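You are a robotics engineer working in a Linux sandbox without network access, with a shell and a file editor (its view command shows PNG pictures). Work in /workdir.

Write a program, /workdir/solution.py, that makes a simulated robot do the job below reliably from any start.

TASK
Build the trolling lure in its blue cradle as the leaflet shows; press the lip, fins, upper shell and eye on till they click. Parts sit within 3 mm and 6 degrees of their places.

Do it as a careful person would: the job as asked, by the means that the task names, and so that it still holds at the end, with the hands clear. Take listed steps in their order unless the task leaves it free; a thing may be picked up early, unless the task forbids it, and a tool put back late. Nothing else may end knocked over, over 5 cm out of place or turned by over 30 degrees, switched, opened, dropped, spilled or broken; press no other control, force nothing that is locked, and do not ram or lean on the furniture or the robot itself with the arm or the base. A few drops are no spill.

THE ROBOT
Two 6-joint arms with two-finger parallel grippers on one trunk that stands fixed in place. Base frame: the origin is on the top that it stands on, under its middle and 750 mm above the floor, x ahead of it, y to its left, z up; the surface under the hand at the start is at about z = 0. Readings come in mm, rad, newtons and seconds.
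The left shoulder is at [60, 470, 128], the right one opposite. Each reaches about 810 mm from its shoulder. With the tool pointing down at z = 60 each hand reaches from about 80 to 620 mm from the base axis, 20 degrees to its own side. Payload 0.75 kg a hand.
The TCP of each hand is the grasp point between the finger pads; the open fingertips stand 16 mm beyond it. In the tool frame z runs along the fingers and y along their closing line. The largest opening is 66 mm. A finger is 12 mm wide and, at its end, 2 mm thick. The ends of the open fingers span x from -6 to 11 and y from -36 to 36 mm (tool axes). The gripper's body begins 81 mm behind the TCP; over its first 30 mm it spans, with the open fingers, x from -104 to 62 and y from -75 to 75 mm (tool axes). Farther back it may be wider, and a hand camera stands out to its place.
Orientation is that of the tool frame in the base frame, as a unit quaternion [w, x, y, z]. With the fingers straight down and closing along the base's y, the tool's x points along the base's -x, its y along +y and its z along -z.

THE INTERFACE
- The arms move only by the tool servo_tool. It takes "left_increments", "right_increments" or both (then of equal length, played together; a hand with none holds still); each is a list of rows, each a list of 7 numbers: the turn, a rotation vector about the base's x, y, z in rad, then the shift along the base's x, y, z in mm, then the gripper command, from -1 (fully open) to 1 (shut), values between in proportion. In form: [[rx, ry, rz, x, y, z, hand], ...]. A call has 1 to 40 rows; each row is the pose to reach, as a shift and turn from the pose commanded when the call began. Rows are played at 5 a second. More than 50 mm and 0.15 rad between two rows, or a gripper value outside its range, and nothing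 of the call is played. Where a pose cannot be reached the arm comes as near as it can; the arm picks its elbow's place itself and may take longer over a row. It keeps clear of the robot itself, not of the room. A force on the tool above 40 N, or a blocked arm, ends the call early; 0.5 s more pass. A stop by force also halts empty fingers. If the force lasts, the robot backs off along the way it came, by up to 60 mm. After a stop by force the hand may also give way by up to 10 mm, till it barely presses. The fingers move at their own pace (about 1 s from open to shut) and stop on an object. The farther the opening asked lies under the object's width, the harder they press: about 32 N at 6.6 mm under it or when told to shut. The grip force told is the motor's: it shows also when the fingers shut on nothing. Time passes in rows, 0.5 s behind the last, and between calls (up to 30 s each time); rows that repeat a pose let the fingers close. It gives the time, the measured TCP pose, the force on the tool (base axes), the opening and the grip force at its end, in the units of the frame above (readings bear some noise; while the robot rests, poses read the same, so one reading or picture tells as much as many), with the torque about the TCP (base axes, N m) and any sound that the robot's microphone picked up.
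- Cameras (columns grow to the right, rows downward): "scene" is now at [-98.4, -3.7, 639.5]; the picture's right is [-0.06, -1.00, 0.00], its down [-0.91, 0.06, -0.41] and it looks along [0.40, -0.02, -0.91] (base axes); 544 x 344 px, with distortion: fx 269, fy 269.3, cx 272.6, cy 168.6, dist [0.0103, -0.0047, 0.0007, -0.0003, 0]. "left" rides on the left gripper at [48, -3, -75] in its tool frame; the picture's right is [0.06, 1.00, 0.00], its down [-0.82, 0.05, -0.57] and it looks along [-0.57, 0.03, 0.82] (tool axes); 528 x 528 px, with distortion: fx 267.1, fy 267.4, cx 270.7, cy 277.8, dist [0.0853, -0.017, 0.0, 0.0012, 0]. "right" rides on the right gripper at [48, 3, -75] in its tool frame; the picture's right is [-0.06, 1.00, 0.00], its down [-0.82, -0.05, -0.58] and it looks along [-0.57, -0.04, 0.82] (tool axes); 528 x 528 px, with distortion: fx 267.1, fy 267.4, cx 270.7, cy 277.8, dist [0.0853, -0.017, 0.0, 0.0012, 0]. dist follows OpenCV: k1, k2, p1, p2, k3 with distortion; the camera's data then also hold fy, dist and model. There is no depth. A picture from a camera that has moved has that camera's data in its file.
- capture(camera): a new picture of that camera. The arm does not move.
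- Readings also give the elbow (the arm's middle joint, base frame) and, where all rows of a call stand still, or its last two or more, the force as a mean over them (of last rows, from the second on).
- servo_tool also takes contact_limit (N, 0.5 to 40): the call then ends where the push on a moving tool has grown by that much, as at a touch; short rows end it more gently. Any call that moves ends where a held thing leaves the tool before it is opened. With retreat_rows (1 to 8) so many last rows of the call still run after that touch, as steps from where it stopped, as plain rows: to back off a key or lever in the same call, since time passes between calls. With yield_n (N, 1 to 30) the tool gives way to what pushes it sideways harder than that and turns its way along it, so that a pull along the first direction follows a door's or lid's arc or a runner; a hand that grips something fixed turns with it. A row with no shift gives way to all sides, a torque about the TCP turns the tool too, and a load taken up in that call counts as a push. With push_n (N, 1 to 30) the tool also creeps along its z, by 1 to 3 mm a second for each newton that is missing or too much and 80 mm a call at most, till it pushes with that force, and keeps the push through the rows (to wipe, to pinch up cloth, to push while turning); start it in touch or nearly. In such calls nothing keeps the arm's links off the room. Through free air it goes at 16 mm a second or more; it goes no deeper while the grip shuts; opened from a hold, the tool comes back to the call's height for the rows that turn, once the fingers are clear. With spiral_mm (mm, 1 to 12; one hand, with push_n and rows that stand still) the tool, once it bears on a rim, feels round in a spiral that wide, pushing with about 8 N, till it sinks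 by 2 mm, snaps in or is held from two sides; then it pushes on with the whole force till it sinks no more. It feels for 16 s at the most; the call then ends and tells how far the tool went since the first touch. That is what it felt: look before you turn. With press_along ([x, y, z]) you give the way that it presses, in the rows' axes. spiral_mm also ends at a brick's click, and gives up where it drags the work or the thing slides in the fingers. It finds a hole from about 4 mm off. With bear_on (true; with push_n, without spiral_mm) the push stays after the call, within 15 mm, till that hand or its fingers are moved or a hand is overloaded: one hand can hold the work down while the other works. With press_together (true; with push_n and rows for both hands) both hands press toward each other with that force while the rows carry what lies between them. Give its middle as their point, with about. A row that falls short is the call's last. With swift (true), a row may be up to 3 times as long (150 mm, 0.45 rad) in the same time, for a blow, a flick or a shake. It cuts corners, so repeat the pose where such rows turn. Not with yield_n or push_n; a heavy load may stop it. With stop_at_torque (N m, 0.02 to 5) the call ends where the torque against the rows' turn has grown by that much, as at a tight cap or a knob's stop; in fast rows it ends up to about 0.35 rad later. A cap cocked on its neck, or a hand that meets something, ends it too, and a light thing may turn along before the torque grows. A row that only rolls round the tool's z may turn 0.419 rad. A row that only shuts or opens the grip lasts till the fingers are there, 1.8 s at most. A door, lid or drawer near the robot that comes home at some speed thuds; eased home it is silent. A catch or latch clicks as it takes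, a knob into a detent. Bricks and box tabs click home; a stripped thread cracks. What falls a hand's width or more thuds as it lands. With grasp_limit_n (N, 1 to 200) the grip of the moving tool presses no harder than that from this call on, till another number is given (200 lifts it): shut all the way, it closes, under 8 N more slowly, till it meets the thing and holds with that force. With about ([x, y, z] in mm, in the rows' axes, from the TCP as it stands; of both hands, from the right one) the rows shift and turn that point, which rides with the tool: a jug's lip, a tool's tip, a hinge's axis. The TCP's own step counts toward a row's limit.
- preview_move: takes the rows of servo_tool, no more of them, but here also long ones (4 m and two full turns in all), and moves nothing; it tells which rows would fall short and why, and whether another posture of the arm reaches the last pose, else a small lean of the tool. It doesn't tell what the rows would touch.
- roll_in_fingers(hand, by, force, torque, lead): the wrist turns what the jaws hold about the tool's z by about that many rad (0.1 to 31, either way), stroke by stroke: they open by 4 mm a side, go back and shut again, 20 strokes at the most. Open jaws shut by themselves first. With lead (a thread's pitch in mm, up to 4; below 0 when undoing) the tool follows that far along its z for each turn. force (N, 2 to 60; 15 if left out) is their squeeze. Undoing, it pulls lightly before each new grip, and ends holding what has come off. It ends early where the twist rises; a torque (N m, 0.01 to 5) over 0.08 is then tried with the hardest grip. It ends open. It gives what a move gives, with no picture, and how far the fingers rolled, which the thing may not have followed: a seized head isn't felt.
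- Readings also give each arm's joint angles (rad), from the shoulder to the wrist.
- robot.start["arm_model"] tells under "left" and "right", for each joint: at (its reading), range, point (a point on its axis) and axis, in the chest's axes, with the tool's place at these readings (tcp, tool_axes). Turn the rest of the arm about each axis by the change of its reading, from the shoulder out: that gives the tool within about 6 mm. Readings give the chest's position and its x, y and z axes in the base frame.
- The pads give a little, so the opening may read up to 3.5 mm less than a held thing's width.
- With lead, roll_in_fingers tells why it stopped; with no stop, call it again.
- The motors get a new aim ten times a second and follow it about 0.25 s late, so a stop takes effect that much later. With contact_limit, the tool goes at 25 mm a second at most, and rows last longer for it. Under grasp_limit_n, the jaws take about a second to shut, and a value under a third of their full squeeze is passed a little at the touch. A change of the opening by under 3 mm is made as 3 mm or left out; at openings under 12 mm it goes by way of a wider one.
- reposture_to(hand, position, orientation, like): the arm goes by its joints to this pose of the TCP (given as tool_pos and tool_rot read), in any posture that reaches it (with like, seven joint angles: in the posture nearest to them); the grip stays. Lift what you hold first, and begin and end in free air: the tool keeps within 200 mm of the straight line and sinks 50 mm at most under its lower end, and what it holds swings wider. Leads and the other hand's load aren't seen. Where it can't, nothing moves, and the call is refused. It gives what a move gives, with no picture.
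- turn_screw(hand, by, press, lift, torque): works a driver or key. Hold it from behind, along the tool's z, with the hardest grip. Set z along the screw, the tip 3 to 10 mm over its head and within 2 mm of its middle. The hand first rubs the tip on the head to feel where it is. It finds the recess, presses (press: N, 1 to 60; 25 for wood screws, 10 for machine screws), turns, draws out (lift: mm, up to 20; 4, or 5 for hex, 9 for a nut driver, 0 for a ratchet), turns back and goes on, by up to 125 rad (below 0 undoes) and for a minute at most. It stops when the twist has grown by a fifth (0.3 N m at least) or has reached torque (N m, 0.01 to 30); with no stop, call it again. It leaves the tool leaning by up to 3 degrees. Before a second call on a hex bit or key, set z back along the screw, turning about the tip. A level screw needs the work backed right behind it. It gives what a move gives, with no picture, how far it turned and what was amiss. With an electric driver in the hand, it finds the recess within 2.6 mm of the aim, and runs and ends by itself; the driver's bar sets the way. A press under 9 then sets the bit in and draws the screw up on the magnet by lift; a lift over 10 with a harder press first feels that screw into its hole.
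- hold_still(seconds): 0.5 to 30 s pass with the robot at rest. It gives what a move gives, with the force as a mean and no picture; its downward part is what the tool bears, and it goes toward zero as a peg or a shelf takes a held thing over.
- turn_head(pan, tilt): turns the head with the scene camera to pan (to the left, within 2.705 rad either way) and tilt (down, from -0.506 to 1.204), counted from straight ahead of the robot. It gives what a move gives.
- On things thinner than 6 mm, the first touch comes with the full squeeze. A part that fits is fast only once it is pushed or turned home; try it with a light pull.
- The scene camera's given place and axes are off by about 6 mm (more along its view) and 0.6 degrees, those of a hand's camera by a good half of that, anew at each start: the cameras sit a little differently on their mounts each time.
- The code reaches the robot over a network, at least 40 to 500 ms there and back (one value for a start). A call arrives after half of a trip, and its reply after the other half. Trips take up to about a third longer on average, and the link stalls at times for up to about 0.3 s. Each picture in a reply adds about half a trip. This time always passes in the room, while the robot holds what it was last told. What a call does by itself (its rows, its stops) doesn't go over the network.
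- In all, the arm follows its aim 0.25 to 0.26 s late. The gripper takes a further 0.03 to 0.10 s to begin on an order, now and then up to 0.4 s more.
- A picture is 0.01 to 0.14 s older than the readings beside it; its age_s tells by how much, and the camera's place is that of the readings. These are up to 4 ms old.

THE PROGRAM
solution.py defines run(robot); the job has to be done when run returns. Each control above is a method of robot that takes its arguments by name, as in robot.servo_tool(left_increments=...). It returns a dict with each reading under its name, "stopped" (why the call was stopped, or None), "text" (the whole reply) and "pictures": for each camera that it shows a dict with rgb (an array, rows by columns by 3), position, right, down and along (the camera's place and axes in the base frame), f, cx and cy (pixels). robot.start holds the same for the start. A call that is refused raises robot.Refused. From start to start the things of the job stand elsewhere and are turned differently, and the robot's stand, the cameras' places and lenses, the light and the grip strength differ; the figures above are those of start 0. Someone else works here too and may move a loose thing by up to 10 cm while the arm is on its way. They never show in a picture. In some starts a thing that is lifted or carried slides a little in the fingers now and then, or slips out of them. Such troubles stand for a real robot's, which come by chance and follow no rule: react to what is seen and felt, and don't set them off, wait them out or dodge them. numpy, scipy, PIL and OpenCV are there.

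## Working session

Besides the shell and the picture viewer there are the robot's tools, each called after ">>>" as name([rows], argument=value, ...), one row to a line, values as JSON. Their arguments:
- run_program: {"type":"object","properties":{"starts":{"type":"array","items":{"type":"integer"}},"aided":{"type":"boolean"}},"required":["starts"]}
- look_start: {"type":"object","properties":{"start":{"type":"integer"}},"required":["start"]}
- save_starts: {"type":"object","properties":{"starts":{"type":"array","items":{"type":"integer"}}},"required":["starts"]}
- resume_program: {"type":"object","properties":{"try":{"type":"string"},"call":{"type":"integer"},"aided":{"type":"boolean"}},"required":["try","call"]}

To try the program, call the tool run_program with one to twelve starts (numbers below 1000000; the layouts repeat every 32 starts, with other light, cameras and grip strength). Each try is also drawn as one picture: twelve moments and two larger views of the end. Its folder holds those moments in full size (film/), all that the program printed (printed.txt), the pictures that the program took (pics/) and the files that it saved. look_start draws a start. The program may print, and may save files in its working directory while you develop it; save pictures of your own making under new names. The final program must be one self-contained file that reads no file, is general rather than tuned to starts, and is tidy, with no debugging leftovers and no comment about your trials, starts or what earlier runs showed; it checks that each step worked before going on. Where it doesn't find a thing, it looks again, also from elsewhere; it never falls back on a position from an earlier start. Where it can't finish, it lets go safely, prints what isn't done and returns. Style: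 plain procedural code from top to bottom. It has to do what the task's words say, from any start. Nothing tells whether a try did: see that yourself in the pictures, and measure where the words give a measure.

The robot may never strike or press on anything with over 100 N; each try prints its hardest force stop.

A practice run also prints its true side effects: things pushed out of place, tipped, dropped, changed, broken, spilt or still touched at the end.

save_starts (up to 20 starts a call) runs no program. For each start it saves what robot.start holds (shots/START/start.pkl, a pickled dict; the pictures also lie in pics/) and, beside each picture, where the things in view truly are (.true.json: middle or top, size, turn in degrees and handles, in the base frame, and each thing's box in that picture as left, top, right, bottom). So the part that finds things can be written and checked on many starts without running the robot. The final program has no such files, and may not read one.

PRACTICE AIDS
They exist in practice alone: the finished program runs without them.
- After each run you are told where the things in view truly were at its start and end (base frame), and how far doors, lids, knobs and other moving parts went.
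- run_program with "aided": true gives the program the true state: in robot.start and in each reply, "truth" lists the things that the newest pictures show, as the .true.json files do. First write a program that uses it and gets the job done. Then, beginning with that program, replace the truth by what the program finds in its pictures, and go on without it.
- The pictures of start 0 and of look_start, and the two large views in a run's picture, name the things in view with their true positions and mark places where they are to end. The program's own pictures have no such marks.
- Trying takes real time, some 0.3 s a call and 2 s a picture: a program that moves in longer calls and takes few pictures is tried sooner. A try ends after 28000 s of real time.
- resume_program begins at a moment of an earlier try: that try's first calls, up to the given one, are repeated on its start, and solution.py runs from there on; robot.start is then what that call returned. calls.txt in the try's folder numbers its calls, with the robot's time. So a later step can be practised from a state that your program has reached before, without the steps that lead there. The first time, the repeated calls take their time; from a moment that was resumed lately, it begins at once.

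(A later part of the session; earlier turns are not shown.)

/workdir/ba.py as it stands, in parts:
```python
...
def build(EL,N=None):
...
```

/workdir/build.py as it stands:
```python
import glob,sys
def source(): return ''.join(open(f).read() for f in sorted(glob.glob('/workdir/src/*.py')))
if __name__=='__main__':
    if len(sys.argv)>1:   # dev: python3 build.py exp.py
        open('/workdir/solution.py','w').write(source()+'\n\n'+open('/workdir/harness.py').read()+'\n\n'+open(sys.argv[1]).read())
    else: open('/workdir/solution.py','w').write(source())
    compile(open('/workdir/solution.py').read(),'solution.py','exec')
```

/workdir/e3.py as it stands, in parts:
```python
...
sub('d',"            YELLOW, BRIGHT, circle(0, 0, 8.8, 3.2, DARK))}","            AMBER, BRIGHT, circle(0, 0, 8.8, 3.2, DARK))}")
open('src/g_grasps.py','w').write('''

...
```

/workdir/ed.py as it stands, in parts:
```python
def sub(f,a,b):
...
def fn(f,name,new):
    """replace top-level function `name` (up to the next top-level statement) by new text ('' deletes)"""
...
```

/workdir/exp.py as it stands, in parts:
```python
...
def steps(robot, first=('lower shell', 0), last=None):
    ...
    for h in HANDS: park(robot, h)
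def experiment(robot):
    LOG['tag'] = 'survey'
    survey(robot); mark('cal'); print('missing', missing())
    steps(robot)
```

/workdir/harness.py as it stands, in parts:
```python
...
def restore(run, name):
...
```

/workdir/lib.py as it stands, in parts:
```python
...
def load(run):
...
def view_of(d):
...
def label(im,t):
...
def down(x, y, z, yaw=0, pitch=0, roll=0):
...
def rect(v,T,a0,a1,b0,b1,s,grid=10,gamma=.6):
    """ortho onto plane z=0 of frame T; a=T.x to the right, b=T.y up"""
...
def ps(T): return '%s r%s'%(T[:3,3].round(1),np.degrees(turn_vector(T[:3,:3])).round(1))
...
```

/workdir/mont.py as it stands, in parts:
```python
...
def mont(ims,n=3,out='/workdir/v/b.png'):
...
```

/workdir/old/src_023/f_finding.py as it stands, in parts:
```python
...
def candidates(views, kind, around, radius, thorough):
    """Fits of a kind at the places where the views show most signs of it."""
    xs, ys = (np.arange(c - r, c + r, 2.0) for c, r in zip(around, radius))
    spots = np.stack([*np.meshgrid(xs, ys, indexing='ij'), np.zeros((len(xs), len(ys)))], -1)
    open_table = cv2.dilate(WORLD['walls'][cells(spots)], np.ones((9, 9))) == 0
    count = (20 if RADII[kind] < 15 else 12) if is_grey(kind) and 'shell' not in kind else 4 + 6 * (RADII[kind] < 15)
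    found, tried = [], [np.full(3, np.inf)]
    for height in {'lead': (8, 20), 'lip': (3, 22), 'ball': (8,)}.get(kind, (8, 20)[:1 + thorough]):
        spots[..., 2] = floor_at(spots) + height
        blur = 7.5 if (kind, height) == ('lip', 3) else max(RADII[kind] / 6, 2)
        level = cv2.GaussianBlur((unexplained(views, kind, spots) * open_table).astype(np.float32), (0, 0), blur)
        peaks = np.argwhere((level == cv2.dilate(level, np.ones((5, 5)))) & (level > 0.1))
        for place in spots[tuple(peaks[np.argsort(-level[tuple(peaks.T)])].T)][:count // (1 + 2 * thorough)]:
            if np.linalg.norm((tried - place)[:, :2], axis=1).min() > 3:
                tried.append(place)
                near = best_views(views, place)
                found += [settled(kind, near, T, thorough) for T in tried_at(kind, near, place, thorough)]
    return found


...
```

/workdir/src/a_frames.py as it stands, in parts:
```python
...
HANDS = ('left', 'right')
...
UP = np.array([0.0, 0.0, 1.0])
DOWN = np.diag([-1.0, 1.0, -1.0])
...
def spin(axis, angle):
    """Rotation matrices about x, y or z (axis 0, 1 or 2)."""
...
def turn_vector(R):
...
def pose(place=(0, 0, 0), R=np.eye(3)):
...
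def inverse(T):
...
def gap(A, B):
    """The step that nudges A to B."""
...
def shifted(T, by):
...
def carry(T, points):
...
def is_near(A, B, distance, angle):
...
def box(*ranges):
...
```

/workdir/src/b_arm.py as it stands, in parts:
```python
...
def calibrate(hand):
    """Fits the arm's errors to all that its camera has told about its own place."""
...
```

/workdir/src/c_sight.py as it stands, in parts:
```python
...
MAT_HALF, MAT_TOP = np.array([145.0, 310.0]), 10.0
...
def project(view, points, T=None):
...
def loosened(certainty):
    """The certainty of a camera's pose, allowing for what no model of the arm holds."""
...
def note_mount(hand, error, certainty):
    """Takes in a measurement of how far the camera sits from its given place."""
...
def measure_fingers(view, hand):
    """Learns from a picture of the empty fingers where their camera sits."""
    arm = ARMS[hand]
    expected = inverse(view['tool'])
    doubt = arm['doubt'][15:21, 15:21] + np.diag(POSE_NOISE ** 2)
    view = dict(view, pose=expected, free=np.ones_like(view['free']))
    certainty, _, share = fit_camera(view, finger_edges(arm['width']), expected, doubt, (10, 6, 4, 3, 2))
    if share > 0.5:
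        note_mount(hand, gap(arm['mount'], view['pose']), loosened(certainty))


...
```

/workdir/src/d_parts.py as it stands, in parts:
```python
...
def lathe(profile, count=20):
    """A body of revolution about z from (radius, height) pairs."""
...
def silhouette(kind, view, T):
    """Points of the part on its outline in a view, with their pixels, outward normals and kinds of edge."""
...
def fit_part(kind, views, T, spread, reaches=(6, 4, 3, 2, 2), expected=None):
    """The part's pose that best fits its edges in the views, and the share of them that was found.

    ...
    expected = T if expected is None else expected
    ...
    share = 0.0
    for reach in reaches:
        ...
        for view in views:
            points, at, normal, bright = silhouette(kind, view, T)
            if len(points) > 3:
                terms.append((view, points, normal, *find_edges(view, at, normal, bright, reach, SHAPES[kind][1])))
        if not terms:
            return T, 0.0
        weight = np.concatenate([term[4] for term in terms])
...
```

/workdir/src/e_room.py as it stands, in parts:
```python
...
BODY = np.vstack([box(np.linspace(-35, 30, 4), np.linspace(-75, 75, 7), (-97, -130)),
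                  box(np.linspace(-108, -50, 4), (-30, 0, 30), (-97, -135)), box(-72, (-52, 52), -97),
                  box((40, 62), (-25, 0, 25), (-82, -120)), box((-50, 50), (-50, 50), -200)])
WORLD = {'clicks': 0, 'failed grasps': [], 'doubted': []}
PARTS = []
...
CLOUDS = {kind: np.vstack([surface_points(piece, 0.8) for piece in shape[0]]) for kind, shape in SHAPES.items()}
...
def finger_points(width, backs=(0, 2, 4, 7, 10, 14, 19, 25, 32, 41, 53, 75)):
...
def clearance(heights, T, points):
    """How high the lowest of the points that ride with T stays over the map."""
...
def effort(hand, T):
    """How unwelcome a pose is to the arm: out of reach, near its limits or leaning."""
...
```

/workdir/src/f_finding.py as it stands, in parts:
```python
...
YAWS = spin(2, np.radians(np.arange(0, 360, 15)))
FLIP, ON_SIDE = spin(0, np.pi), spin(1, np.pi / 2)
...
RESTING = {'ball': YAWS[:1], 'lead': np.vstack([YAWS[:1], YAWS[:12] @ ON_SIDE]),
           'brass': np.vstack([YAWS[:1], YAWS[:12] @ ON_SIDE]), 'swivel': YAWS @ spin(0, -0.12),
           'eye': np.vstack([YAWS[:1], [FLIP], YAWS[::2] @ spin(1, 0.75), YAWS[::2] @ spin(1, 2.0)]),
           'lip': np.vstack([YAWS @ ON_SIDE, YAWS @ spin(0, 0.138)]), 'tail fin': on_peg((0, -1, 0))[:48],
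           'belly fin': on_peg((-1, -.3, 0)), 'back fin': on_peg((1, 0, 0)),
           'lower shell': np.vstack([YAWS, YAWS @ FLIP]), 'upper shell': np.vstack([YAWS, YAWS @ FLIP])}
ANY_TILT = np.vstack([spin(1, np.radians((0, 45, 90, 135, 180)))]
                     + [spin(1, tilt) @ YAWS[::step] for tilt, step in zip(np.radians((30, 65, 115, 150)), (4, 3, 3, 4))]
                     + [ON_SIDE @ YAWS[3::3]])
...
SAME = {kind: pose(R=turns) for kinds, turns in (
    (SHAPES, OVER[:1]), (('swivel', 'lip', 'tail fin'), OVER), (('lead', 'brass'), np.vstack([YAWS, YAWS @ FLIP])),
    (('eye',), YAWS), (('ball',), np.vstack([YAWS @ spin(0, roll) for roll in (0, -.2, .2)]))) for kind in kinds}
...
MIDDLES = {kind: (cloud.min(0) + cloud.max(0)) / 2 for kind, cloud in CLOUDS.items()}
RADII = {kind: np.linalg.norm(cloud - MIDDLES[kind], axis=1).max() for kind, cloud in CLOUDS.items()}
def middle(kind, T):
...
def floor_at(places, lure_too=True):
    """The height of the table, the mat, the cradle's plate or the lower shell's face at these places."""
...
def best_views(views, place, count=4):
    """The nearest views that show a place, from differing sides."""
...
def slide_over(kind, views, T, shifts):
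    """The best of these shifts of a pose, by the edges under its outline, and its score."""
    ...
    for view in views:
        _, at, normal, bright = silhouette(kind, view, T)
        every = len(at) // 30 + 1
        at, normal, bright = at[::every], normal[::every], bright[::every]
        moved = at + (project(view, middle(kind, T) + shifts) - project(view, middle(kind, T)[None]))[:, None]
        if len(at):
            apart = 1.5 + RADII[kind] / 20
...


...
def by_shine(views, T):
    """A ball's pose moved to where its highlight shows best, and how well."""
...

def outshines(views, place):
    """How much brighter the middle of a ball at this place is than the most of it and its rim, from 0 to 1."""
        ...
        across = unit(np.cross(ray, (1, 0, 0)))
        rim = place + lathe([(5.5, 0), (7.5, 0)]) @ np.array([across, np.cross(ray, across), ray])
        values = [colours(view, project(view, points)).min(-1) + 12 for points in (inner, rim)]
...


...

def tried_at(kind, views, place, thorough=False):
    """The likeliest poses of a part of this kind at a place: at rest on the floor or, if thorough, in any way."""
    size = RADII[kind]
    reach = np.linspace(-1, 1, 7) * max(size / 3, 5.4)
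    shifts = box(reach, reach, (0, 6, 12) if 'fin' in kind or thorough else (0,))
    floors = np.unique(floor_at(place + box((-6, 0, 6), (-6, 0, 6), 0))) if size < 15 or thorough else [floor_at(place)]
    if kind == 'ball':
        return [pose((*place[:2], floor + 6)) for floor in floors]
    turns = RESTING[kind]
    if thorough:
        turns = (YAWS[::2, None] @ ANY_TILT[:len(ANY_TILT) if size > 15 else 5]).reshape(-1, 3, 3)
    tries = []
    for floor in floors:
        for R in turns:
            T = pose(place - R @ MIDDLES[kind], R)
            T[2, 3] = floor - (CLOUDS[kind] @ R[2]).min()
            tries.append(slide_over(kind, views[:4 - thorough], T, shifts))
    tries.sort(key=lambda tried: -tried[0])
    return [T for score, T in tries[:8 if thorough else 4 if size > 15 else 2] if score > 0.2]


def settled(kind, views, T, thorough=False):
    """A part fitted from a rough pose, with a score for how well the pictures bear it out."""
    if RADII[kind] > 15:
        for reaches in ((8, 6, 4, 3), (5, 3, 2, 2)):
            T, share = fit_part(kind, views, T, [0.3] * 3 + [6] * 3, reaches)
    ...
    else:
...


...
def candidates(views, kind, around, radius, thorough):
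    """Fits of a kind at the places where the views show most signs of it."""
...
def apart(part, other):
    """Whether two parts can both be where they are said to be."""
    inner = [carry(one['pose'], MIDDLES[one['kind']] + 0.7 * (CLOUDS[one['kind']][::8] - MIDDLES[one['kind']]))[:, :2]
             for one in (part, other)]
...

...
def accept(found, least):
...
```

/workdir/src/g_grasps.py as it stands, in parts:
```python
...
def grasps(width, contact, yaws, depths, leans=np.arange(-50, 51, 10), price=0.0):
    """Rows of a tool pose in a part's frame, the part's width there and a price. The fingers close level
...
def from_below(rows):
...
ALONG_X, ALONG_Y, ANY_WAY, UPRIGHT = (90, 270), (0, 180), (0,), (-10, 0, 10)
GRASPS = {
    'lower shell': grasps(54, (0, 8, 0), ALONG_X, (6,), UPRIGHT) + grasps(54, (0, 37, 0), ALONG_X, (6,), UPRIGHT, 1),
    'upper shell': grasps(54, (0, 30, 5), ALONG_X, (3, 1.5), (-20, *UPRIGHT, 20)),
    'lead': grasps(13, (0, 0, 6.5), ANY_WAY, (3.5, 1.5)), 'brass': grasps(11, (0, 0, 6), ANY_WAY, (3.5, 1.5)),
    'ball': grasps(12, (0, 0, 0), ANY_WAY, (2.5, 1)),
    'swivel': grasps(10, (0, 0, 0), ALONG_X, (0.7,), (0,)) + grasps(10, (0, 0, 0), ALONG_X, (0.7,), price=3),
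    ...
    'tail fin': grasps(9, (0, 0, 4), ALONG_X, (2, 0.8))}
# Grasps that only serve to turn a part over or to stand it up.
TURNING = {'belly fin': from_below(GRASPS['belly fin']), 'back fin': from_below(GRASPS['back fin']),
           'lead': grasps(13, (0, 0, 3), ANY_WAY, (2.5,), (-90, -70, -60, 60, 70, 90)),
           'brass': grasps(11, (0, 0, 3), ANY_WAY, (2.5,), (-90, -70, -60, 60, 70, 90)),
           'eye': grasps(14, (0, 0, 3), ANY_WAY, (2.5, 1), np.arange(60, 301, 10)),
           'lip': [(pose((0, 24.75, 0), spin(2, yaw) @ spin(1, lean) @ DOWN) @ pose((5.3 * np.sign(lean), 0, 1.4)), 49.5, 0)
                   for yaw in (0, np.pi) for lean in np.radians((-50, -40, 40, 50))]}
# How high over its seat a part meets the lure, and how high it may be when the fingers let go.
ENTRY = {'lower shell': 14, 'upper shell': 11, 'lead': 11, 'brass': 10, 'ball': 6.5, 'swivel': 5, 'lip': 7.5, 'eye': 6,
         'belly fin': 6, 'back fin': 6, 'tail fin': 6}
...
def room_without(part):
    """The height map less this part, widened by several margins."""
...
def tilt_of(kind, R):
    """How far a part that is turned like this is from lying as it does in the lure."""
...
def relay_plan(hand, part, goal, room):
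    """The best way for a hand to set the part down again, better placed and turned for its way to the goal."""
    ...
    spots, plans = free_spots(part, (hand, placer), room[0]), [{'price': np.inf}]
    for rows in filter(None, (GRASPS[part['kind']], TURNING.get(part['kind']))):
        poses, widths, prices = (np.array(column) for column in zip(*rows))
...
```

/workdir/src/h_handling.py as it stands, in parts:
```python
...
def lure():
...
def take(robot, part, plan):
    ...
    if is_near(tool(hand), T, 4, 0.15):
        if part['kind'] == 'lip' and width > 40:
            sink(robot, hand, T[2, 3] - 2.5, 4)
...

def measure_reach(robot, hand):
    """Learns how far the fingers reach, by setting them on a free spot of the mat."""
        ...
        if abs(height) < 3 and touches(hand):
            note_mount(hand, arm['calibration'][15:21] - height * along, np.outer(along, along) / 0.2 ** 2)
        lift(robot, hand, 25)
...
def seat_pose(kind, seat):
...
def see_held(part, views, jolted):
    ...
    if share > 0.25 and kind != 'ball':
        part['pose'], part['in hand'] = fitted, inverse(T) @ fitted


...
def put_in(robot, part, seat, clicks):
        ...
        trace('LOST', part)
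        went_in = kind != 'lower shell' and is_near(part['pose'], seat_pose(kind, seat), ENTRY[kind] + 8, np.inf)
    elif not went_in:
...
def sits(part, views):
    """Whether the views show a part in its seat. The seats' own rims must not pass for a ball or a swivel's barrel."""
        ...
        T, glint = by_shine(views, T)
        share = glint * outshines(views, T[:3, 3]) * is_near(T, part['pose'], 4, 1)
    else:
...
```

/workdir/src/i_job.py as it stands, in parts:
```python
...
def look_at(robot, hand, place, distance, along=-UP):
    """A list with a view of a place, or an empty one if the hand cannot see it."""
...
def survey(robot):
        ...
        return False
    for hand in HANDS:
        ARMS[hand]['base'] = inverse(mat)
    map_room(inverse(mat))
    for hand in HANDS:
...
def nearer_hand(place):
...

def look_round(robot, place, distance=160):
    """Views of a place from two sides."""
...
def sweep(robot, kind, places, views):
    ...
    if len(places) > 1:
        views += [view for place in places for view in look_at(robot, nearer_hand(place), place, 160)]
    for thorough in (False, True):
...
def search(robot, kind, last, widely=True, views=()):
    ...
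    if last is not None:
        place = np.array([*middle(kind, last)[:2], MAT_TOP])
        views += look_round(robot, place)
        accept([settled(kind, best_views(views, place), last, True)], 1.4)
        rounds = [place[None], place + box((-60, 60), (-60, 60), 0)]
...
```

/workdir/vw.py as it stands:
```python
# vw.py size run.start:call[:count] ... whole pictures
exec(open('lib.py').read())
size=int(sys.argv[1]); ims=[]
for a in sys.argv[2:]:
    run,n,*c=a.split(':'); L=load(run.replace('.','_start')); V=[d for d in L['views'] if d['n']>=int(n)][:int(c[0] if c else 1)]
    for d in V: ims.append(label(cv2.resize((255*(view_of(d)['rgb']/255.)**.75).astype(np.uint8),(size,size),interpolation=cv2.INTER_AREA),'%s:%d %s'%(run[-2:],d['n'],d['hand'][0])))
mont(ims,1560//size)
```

```bash
cd /workdir; cat > ta.py <<'E'
exec(open('lib.py').read())
ims=[]
for s in ('34','35','46'):
    L=load('024_start'+s); D=[d for d in L['views'] if d['tag']==('upper shell',0)][:4]; PARTS[:]=D[0]['parts']
    for d in D:
        v=view_of(d); ps_=[p for p in PARTS if p['kind']=='ball']
        c=project(v,np.array([ps_[1]['pose'][:3,3]]))[0]
        im=rect(v,lure()['pose']@pose(R=spin(2,np.pi/2)),-62,105,-40,28,2.3,grid=0,gamma=.8)
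        ims.append(label(im,'%s:%d '%(s,d['n'])+' '.join('%.1f/%.1f'%(by_shine([v],p['pose'])[1],outshines([v],by_shine([v],p['pose'])[0][:3,3])) for p in ps_)))
mont(ims,4)
E
python3 ta.py
```

```text
(no output)
```

View /workdir/v/b.png

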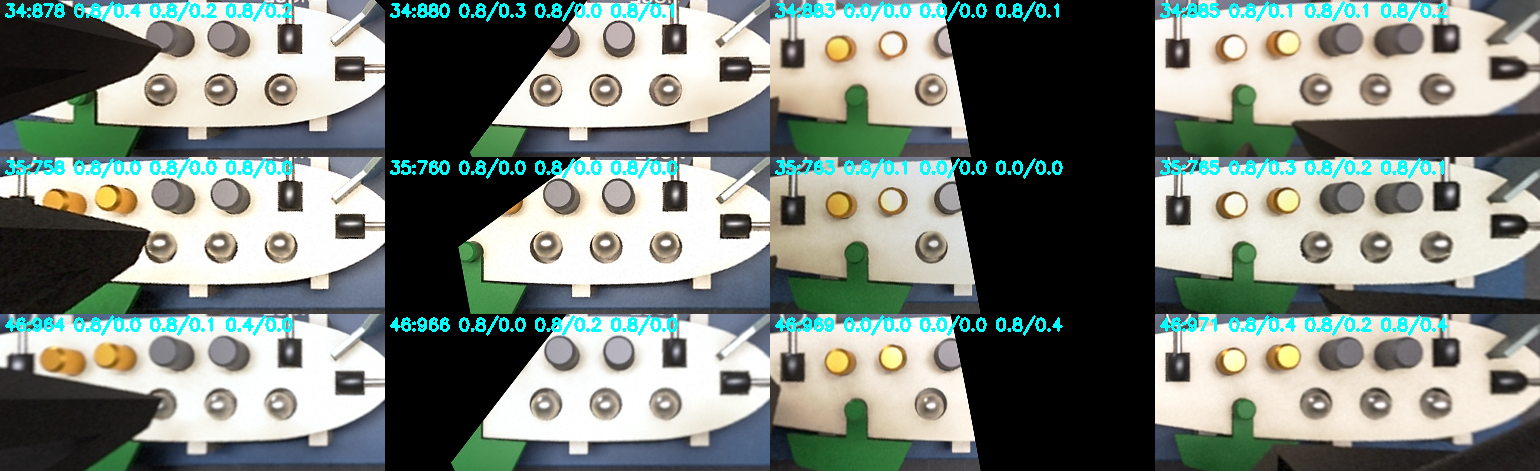

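```bash
cd /workdir; cat > /tmp/e.py <<'E'
exec(open('ed.py').read())
sub('f',"def outshines(views, place):","def outshines(views, place, radii=(5.5, 7.5)):")
sub('f',"lathe([(5.5, 0), (7.5, 0)]) @","lathe([(radius, 0) for radius in radii]) @")
sub('h',"glint * outshines(views, T[:3, 3]) * is_near","glint * outshines(views, T[:3, 3], (4,)) * is_near")
# no touch calibration
fn('h','measure_reach','')
sub('i',"""    for hand in HANDS:
        measure_reach(robot, hand)
""","")
fn('c','note_mount','')
sub('c',"        note_mount(hand, gap(arm['mount'], view['pose']), loosened(certainty))\n","""        arm['mount certainty'] += loosened(certainty)
        arm['mount pull'] += loosened(certainty) @ gap(arm['mount'], view['pose'])
        calibrate(hand)
""")
# swinging shells
sub('h',"""        part['pose'], part['in hand'] = fitted, inverse(T) @ fitted
""","""        in_hand = inverse(T) @ fitted
        swing = turn_vector(in_hand[:3, :3] @ part['as taken'][:3, :3].T)[1]
        if 'shell' in kind and abs(swing) > 0.07:
            # A shell may swing freely about the closing line; it then levels itself as it is set down.
            pivot = pose((0, 0, min(inverse(part['as taken'])[2, 3], 0)))
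            in_hand = pivot @ pose(R=spin(1, -swing)) @ inverse(pivot) @ in_hand
            trace('swing', swing)
        part['pose'], part['in hand'] = T @ in_hand, in_hand
""")
sub('g',"""    'lower shell': grasps(54, (0, 8, 0), ALONG_X, (6,), UPRIGHT) + grasps(54, (0, 37, 0), ALONG_X, (6,), UPRIGHT, 1),
""","""    'lower shell': [row for y, price in ((8, 0), (37, 1), (22, 2)) for leans, more in (((0,), 0), (UPRIGHT, 2))
                    for row in grasps(54, (0, y, 0), ALONG_X, (6, 4), leans, price + more)],
""")
sub('h',"        went_in = kind != 'lower shell' and is_near(part['pose'], seat_pose(kind, seat), ENTRY[kind] + 8, np.inf)",
"        went_in = 'shell' not in kind and np.hypot(*gap(seat_pose(kind, seat), part['pose'])[3:5]) < 8")
# dropped shells
sub('f',"""        _, at, normal, bright = silhouette(kind, view, T)
        every = len(at) // 30 + 1
        at, normal, bright = at[::every], normal[::every], bright[::every]
        moved = at + (project(view, middle(kind, T) + shifts) - project(view, middle(kind, T)[None]))[:, None]
""","""        points, at, normal, bright = silhouette(kind, view, T)
        points, at, normal, bright = (column[::len(at) // 30 + 1] for column in (points, at, normal, bright))
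        guides = carry(T, points if 'shell' in kind else MIDDLES[kind][None])
        moved = at + project(view, guides + shifts[:, None]) - project(view, guides)
""")
fn('f','tried_at','''
def tried_at(kind, views, place, thorough=False):
    """The likeliest poses of a part of this kind at a place: at rest on the floor or, if thorough, in any way."""
    size, turns = RADII[kind], RESTING[kind]
    reach = np.linspace(-1, 1, 7) * max(size / 3, 5.4)
    shifts = box(reach, reach, (0, 6, 12) if 'fin' in kind or thorough else (0,))
    floors = np.unique(floor_at(place + box((-6, 0, 6), (-6, 0, 6), 0))) if size < 15 or thorough else [floor_at(place)]
    if kind == 'ball':
        return [pose((*place[:2], floor + 6)) for floor in floors]
    if 'shell' in kind:
        turns = (spin(2, np.radians(np.arange(0, 360, 6)))[:, None] @ spin(0, np.array([0, -.15, .15])[:1 + 2 * thorough]))
        shifts, floors = box(np.arange(-35, 36, 7), np.arange(-35, 36, 7), (0, 11, 22)), [floor_at(place)]
    elif thorough:
        turns = YAWS[::2, None] @ ANY_TILT[:len(ANY_TILT) if size > 15 else 5]
    tries = []
    for floor in floors:
        for R in turns.reshape(-1, 3, 3):
            T = pose(place - R @ MIDDLES[kind], R)
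            T[2, 3] = floor - (CLOUDS[kind] @ R[2]).min()
            tries.append(slide_over(kind, views[:4 - thorough], T, shifts))
    tries.sort(key=lambda tried: -tried[0])
    return [T for score, T in tries[:8 if thorough else 4 if size > 15 else 2] if score > 0.2]
''')
sub('f',"""    """+'"""Whether two parts can both be where they are said to be."""\n','''    """Whether a part can be where it is said to be, given another one. Things may lie on the lure."""
    if other['seat'] is not None and 'shell' in part['kind'] + other['kind']:
        return True
''')
sub('f',"np.vstack([YAWS, YAWS @ FLIP]), 'upper shell': np.vstack([YAWS, YAWS @ FLIP])}","YAWS, 'upper shell': YAWS}")
sub('f',"""        for reaches in ((8, 6, 4, 3), (5, 3, 2, 2)):""","""        for reaches in [(14, 11, 8)] * ('shell' in kind) + [(8, 6, 4, 3), (5, 3, 2, 2)]:""")
sub('i',"def look_round(robot, place, distance=160):","def look_round(robot, place, distance):")
sub('i',"""        views += look_round(robot, place)
        accept([settled(kind, best_views(views, place), last, True)], 1.4)""","""        views += look_round(robot, place, 150 + RADII[kind])
        accept([settled(kind, best_views(views, place), last, True)], 1.4)""")
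sub('i',"look_at(robot, nearer_hand(place), place, 160)]","look_at(robot, nearer_hand(place), place, 150 + RADII[kind])]")
E
python3 /tmp/e.py; cat > ta.py <<'E'
exec(open('lib.py').read())
import re
def trace(*a): global LAST; LAST=a
R={0:[],1:[]}
for f in sorted(glob.glob('runs/024_start*')):
    L=load(f[5:])
    for tag,pos in ((('upper shell',0),1),(('ball',0),0),(('ball',1),0),(('ball',2),0)):
        D=[d for d in L['views'] if d['tag']==tag]
        if not D: continue
        if pos: D=D[:4]
        else: D=[d for d in D if any(p['hand'] for p in d['parts'])][:2]
        PARTS[:]=[p for p in D[0]['parts']]; V=[view_of(d) for d in D]
        for s in range(3) if pos else range(tag[1]+1,3):
            p=([p for p in PARTS if p['kind']=='ball' and p['seat']==s] or [dict(kind='ball',seat=s,pose=seat_pose('ball',s),hand=None)])[0]
            sits(p,best_views(V,p['pose'][:3,3],3)); R[pos].append(LAST[2])
print(np.sort(R[1])[:6],np.sort(R[0])[-6:])
for s,kind,n0 in ((44,'lower shell',173),(47,'upper shell',813)):
    L=load('024_start%d'%s); D=[d for d in L['views'] if d['n']>=n0][:6]; V=[view_of(d) for d in D]
    for k in (2,6):
      for th in (False,True):
        PARTS[:]=D[0]['parts']; t=time.time(); f=sorted(candidates(V[:k],kind,(-70,0),(90,90),th),key=lambda p:-p['score'])
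        print(s,k,th,'%.0fs'%(time.time()-t),[('%.2f'%p['score'],ps(p['pose'])) for p in f[:2]])
E
python3 ta.py
```

```text
[0.72 0.77 0.83 0.87 0.87 0.87] [0.   0.   0.   0.   0.   0.13]
44 2 False 1s [('0.84', '[-79.8  12.6  55.8] r[ -1.8 -10.  -16.1]'), ('0.84', '[-79.8  12.6  55.8] r[ -1.8 -10.  -16.1]')]
44 2 True 3s [('0.84', '[-79.8  12.6  55.8] r[ -1.8 -10.  -16.1]'), ('0.84', '[-79.8  12.6  55.8] r[ -1.8 -10.  -16.1]')]
44 6 False 0s [('0.10', '[-64.5  81.6  43.7] r[ -3.3   2.4 164.2]'), ('0.08', '[-50.8 108.4  60.4] r[-12.8  -1.4 164.6]')]
44 6 True 2s [('0.11', '[-61.1  82.4  53.5] r[-12.1  -4.1 162.8]'), ('0.10', '[-64.5  81.6  43.7] r[ -3.3   2.4 164.2]')]
47 2 False 0s [('0.40', '[-72.5   1.5  45.6] r[ 0.1 -0.5 -0.1]'), ('0.22', '[-72.6   2.7  46.3] r[ 3.4  6.8 -0.8]')]
47 2 True 1s [('0.40', '[-72.5   1.5  45.6] r[ 0.1 -0.5 -0.1]'), ('0.22', '[-72.6   2.7  46.3] r[ 3.4  6.8 -0.8]')]
47 6 False 0s [('0.70', '[-72.6   1.3  45.6] r[-0.2 -1.9 -0.1]'), ('0.32', '[-70.9 -25.1  43.6] r[1.5 1.8 2.7]')]
47 6 True 2s [('0.70', '[-72.6   1.3  45.6] r[-0.2 -1.9 -0.1]'), ('0.40', '[-72.5   1.5  45.6] r[ 0.1 -0.6 -0.1]')]
```

```bash
cd /workdir; cat > /tmp/e.py <<'E'
exec(open('ed.py').read())
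sub('i',"""        accept([settled(kind, best_views(views, place), last, True)], 1.4)""","""        near = best_views(views, place)
        accept([settled(kind, near, T, True) for T in [last] + tried_at(kind, near, place, True)], 1.4)""")
sub('i',"place = np.array([*middle(kind, last)[:2], MAT_TOP])","place = np.array([*middle(kind, last)[:2], floor_at(middle(kind, last)) + 6])")
E
python3 /tmp/e.py; cat >> lib.py <<'E'
def at_mark(run,name):
    import gzip
    st,n,off=pickle.load(gzip.open('runs/%s/mark_%s.pkl'%(run,name)))
    for k,v in st.items(): globals()[k].clear(); (globals()[k].update if isinstance(v,dict) else globals()[k].extend)(v)
    WORLD.update({k:WORLD[k].astype(np.float32) for k in ('ground','walls')}); return n
E
cat > ta.py <<'E'
exec(open('lib.py').read())
print(at_mark('024_start45','lip0')); part=[p for p in PARTS if p['kind']=='lip'][0]; print(ps(part['pose']),part['pose'][2,:3], carry(part['pose'],CLOUDS['lip'])[:,2].min())
room=room_without(part); poses,widths,prices=(np.array(c) for c in zip(*TURNING['lip']))
for h in HANDS:
    T=(part['pose']@SAME['lip'][:,None]@poses).reshape(-1,4,4)
    print(h,effort(h,T).round(0),'\n up',effort(h,shifted(T,25*UP)).round(0),'\n z',T[:,2,2],'\n body',clearance(room[10],T,BODY).round(),'\n fing',clearance(room[0],T,finger_points(47.5)).round(1),clearance(room[0],T,finger_points(58.5)).round(1))
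E
python3 ta.py; python3 vw.py 390 024.45:548:1 024.45:553:1
```

```text
546
[ 34.7 -83.1  11.6] r[-75.7  65.1  75.8] [-1.  0. -0.] 10.047583847745727
left [inf inf inf inf inf inf inf inf inf inf inf inf inf inf inf inf] 
 up [inf inf inf inf inf inf inf  4. inf inf inf inf inf inf inf inf] 
 z [-0.76 -0.64  0.64  0.77  0.77  0.64 -0.64 -0.76  0.76  0.64 -0.64 -0.77 -0.77 -0.64  0.64  0.76] 
 body [ -33.  -58. -201. -217. -217. -201.  -10.    8. -204. -183.    2.   20.   -8.  -33. -183. -204.] 
 fing [  -7.5  -17.4 -100.   -97.5  -82.1  -81.6   -7.5   -6.4  -75.5  -76.7   -7.5   -6.4   -6.2   -7.4  -83.4  -80.9] [ -11.9  -21.8  -99.9 -105.7  -98.6  -91.4  -15.9   -6.9  -89.5  -82.7   -7.5   -6.4   -6.3   -7.4  -81.6  -94.9]
right [ 2.  6. inf inf inf inf  5.  2. inf inf inf  1.  1. inf inf inf] 
 up [ 2. inf inf inf inf inf inf  2. inf inf  3.  1.  1.  4. inf inf] 
 z [-0.76 -0.64  0.64  0.77  0.77  0.64 -0.64 -0.76  0.76  0.64 -0.64 -0.77 -0.77 -0.64  0.64  0.76] 
 body [ -33.  -58. -201. -217. -217. -201.  -10.    8. -204. -183.    2.   20.   -8.  -33. -183. -204.] 
 fing [  -7.5  -17.4 -100.   -97.5  -82.1  -81.6   -7.5   -6.4  -75.5  -76.7   -7.5   -6.4   -6.2   -7.4  -83.4  -80.9] [ -11.9  -21.8  -99.9 -105.7  -98.6  -91.4  -15.9   -6.9  -89.5  -82.7   -7.5   -6.4   -6.3   -7.4  -81.6  -94.9]
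```

View /workdir/v/b.png

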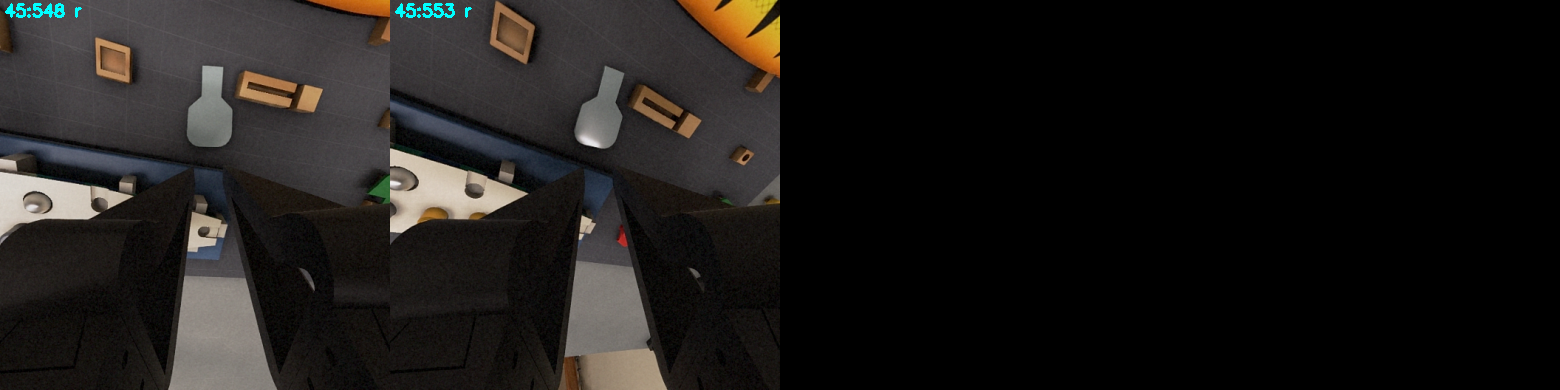

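```bash
cd /workdir; cat > /tmp/e.py <<'E'
exec(open('ed.py').read())
s=open('src/g_grasps.py').read()
a=s.index("# Grasps that only serve"); b=s.index("# How high over its seat")
s=s[:a]+'''# Grasps that only serve to turn a part over, to stand it up or to take it out of a corner.
STEEP = (-90, -70, -60, 60, 70, 90)
TURNING = {'belly fin': [from_below(GRASPS['belly fin'])], 'back fin': [from_below(GRASPS['back fin'])],
           'lead': [grasps(13, (0, 0, 3), ANY_WAY, (2.5,), STEEP)], 'brass': [grasps(11, (0, 0, 3), ANY_WAY, (2.5,), STEEP)],
           'eye': [grasps(14, (0, 0, 3), ANY_WAY, (2.5, 1), np.arange(60, 301, 10))],
           'lip': [[(pose((0, 24.75, 0), spin(2, yaw) @ spin(1, lean) @ DOWN) @ pose((-5.3 * np.sign(lean), 0, 1.3)), 49.5, 0)
                    for yaw in (0, np.pi) for lean in np.radians((-55, -50, -45, -40, -35, 35, 40, 45, 50, 55))]]
           + [[(pose((0, y, 0), ON_SIDE @ spin(2, yaw) @ DOWN) @ pose((0, 0, 1)), width, 0) for yaw in (np.pi / 2, -np.pi / 2)]
              for y, width in ((38, 34.6), (9, 14))]}
'''+s[b:]
open('src/g_grasps.py','w').write(s)
sub('g',"for rows in filter(None, (GRASPS[part['kind']], TURNING.get(part['kind']))):","for rows in [GRASPS[part['kind']]] + TURNING.get(part['kind'], []):")
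sub('h',"        if part['kind'] == 'lip' and width > 40:","        if part['kind'] == 'lip' and width > 3:")
E
python3 /tmp/e.py; cat >> ta.py <<'E'
for h in HANDS:
    p=relay_plan(h,part,seat_pose('lip',0),room); print(h,p['price'],p.get('width'),'tool' in p and (ps(p['tool']),p['tool'][:3,2],ps(p['rest']),tilt_of('lip',p['rest'][:3,:3])))
E
python3 ta.py | tail -4; cat > res.py <<'E'
# python3 res.py run_start mark lastkind lastseat : exp for resuming; prints the call
import sys,re,gzip,pickle,os
run,kind,seat=sys.argv[1],sys.argv[2],int(sys.argv[3]); last=(sys.argv[4],int(sys.argv[5])) if len(sys.argv)>4 else (kind,seat)
s=open('exp.py').read(); s=s[:s.index('def experiment')]+"def experiment(robot):\n    restore(%r, %r); steps(robot, %r, %r)\n"%(run,kind+str(seat),(kind,seat),last)
open('exp_res.py','w').write(s); os.system('python3 build.py exp_res.py')
print('call',pickle.load(gzip.open('runs/%s/mark_%s%d.pkl'%(run,kind,seat)))[1])
E
python3 res.py 024_start45 lip 0
```

```text
546
[ 34.7 -83.1  11.6] r[-75.7  65.1  75.8] [-1.  0. -0.] 10.047583847745727
call 546Traceback (most recent call last):
  File "/workdir/ta.py", line 3, in <module>
    room=room_without(part); poses,widths,prices=(np.array(c) for c in zip(*TURNING['lip']))
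                             ^^^^^^^^^^^^^^^^^^^
  File "/workdir/ta.py", line 3, in <genexpr>
    room=room_without(part); poses,widths,prices=(np.array(c) for c in zip(*TURNING['lip']))
                                                  ~~~~~~~~^^^
ValueError: setting an array element with a sequence. The requested array has an inhomogeneous shape after 2 dimensions. The detected shape was (3, 3) + inhomogeneous part.
```

```bash
cd /workdir; ls; wc -l src/*.py
```

```text
EL.pkl
EL2.pkl
EL3.pkl
V.pkl
__pycache__
an1.py
an2.py
an3.py
an4.py
an5.py
an6.py
an7.py
ba.py
ba2.py
ba3.py
ba4.py
build.py
dev.py
dome.pkl
e1.py
e2.py
e3.py
ed.py
exp.py
exp_res.py
fixmark.py
geo.py
grid.pkl
harness.py
hv.py
lib.py
mont.py
old
pics
plot.py
res.py
runs
shots
sm.py
solution.py
src
start0
t1.py
t10.py
t11.py
t12.py
t13.py
t14.py
t15.py
t16.py
t17.py
t18.py
t19.py
t2.py
t20.py
t21.py
t22.py
t23.py
t24.py
t25.py
t26.py
t27.py
t28.py
t29.py
t3.py
t30.py
t31.py
t32.py
t33.py
t34.py
t35.py
t36.py
t37.py
t38.py
t39.py
t4.py
t40.py
t41.py
t42.py
t5.py
t6.py
t7.py
t8.py
t9.py
ta.py
tex.pkl
v
vw.py
    89 src/a_frames.py
   277 src/b_arm.py
   280 src/c_sight.py
   187 src/d_parts.py
   226 src/e_room.py
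   329 src/f_finding.py
   162 src/g_grasps.py
   371 src/h_handling.py
   195 src/i_job.py
  2116 total
```

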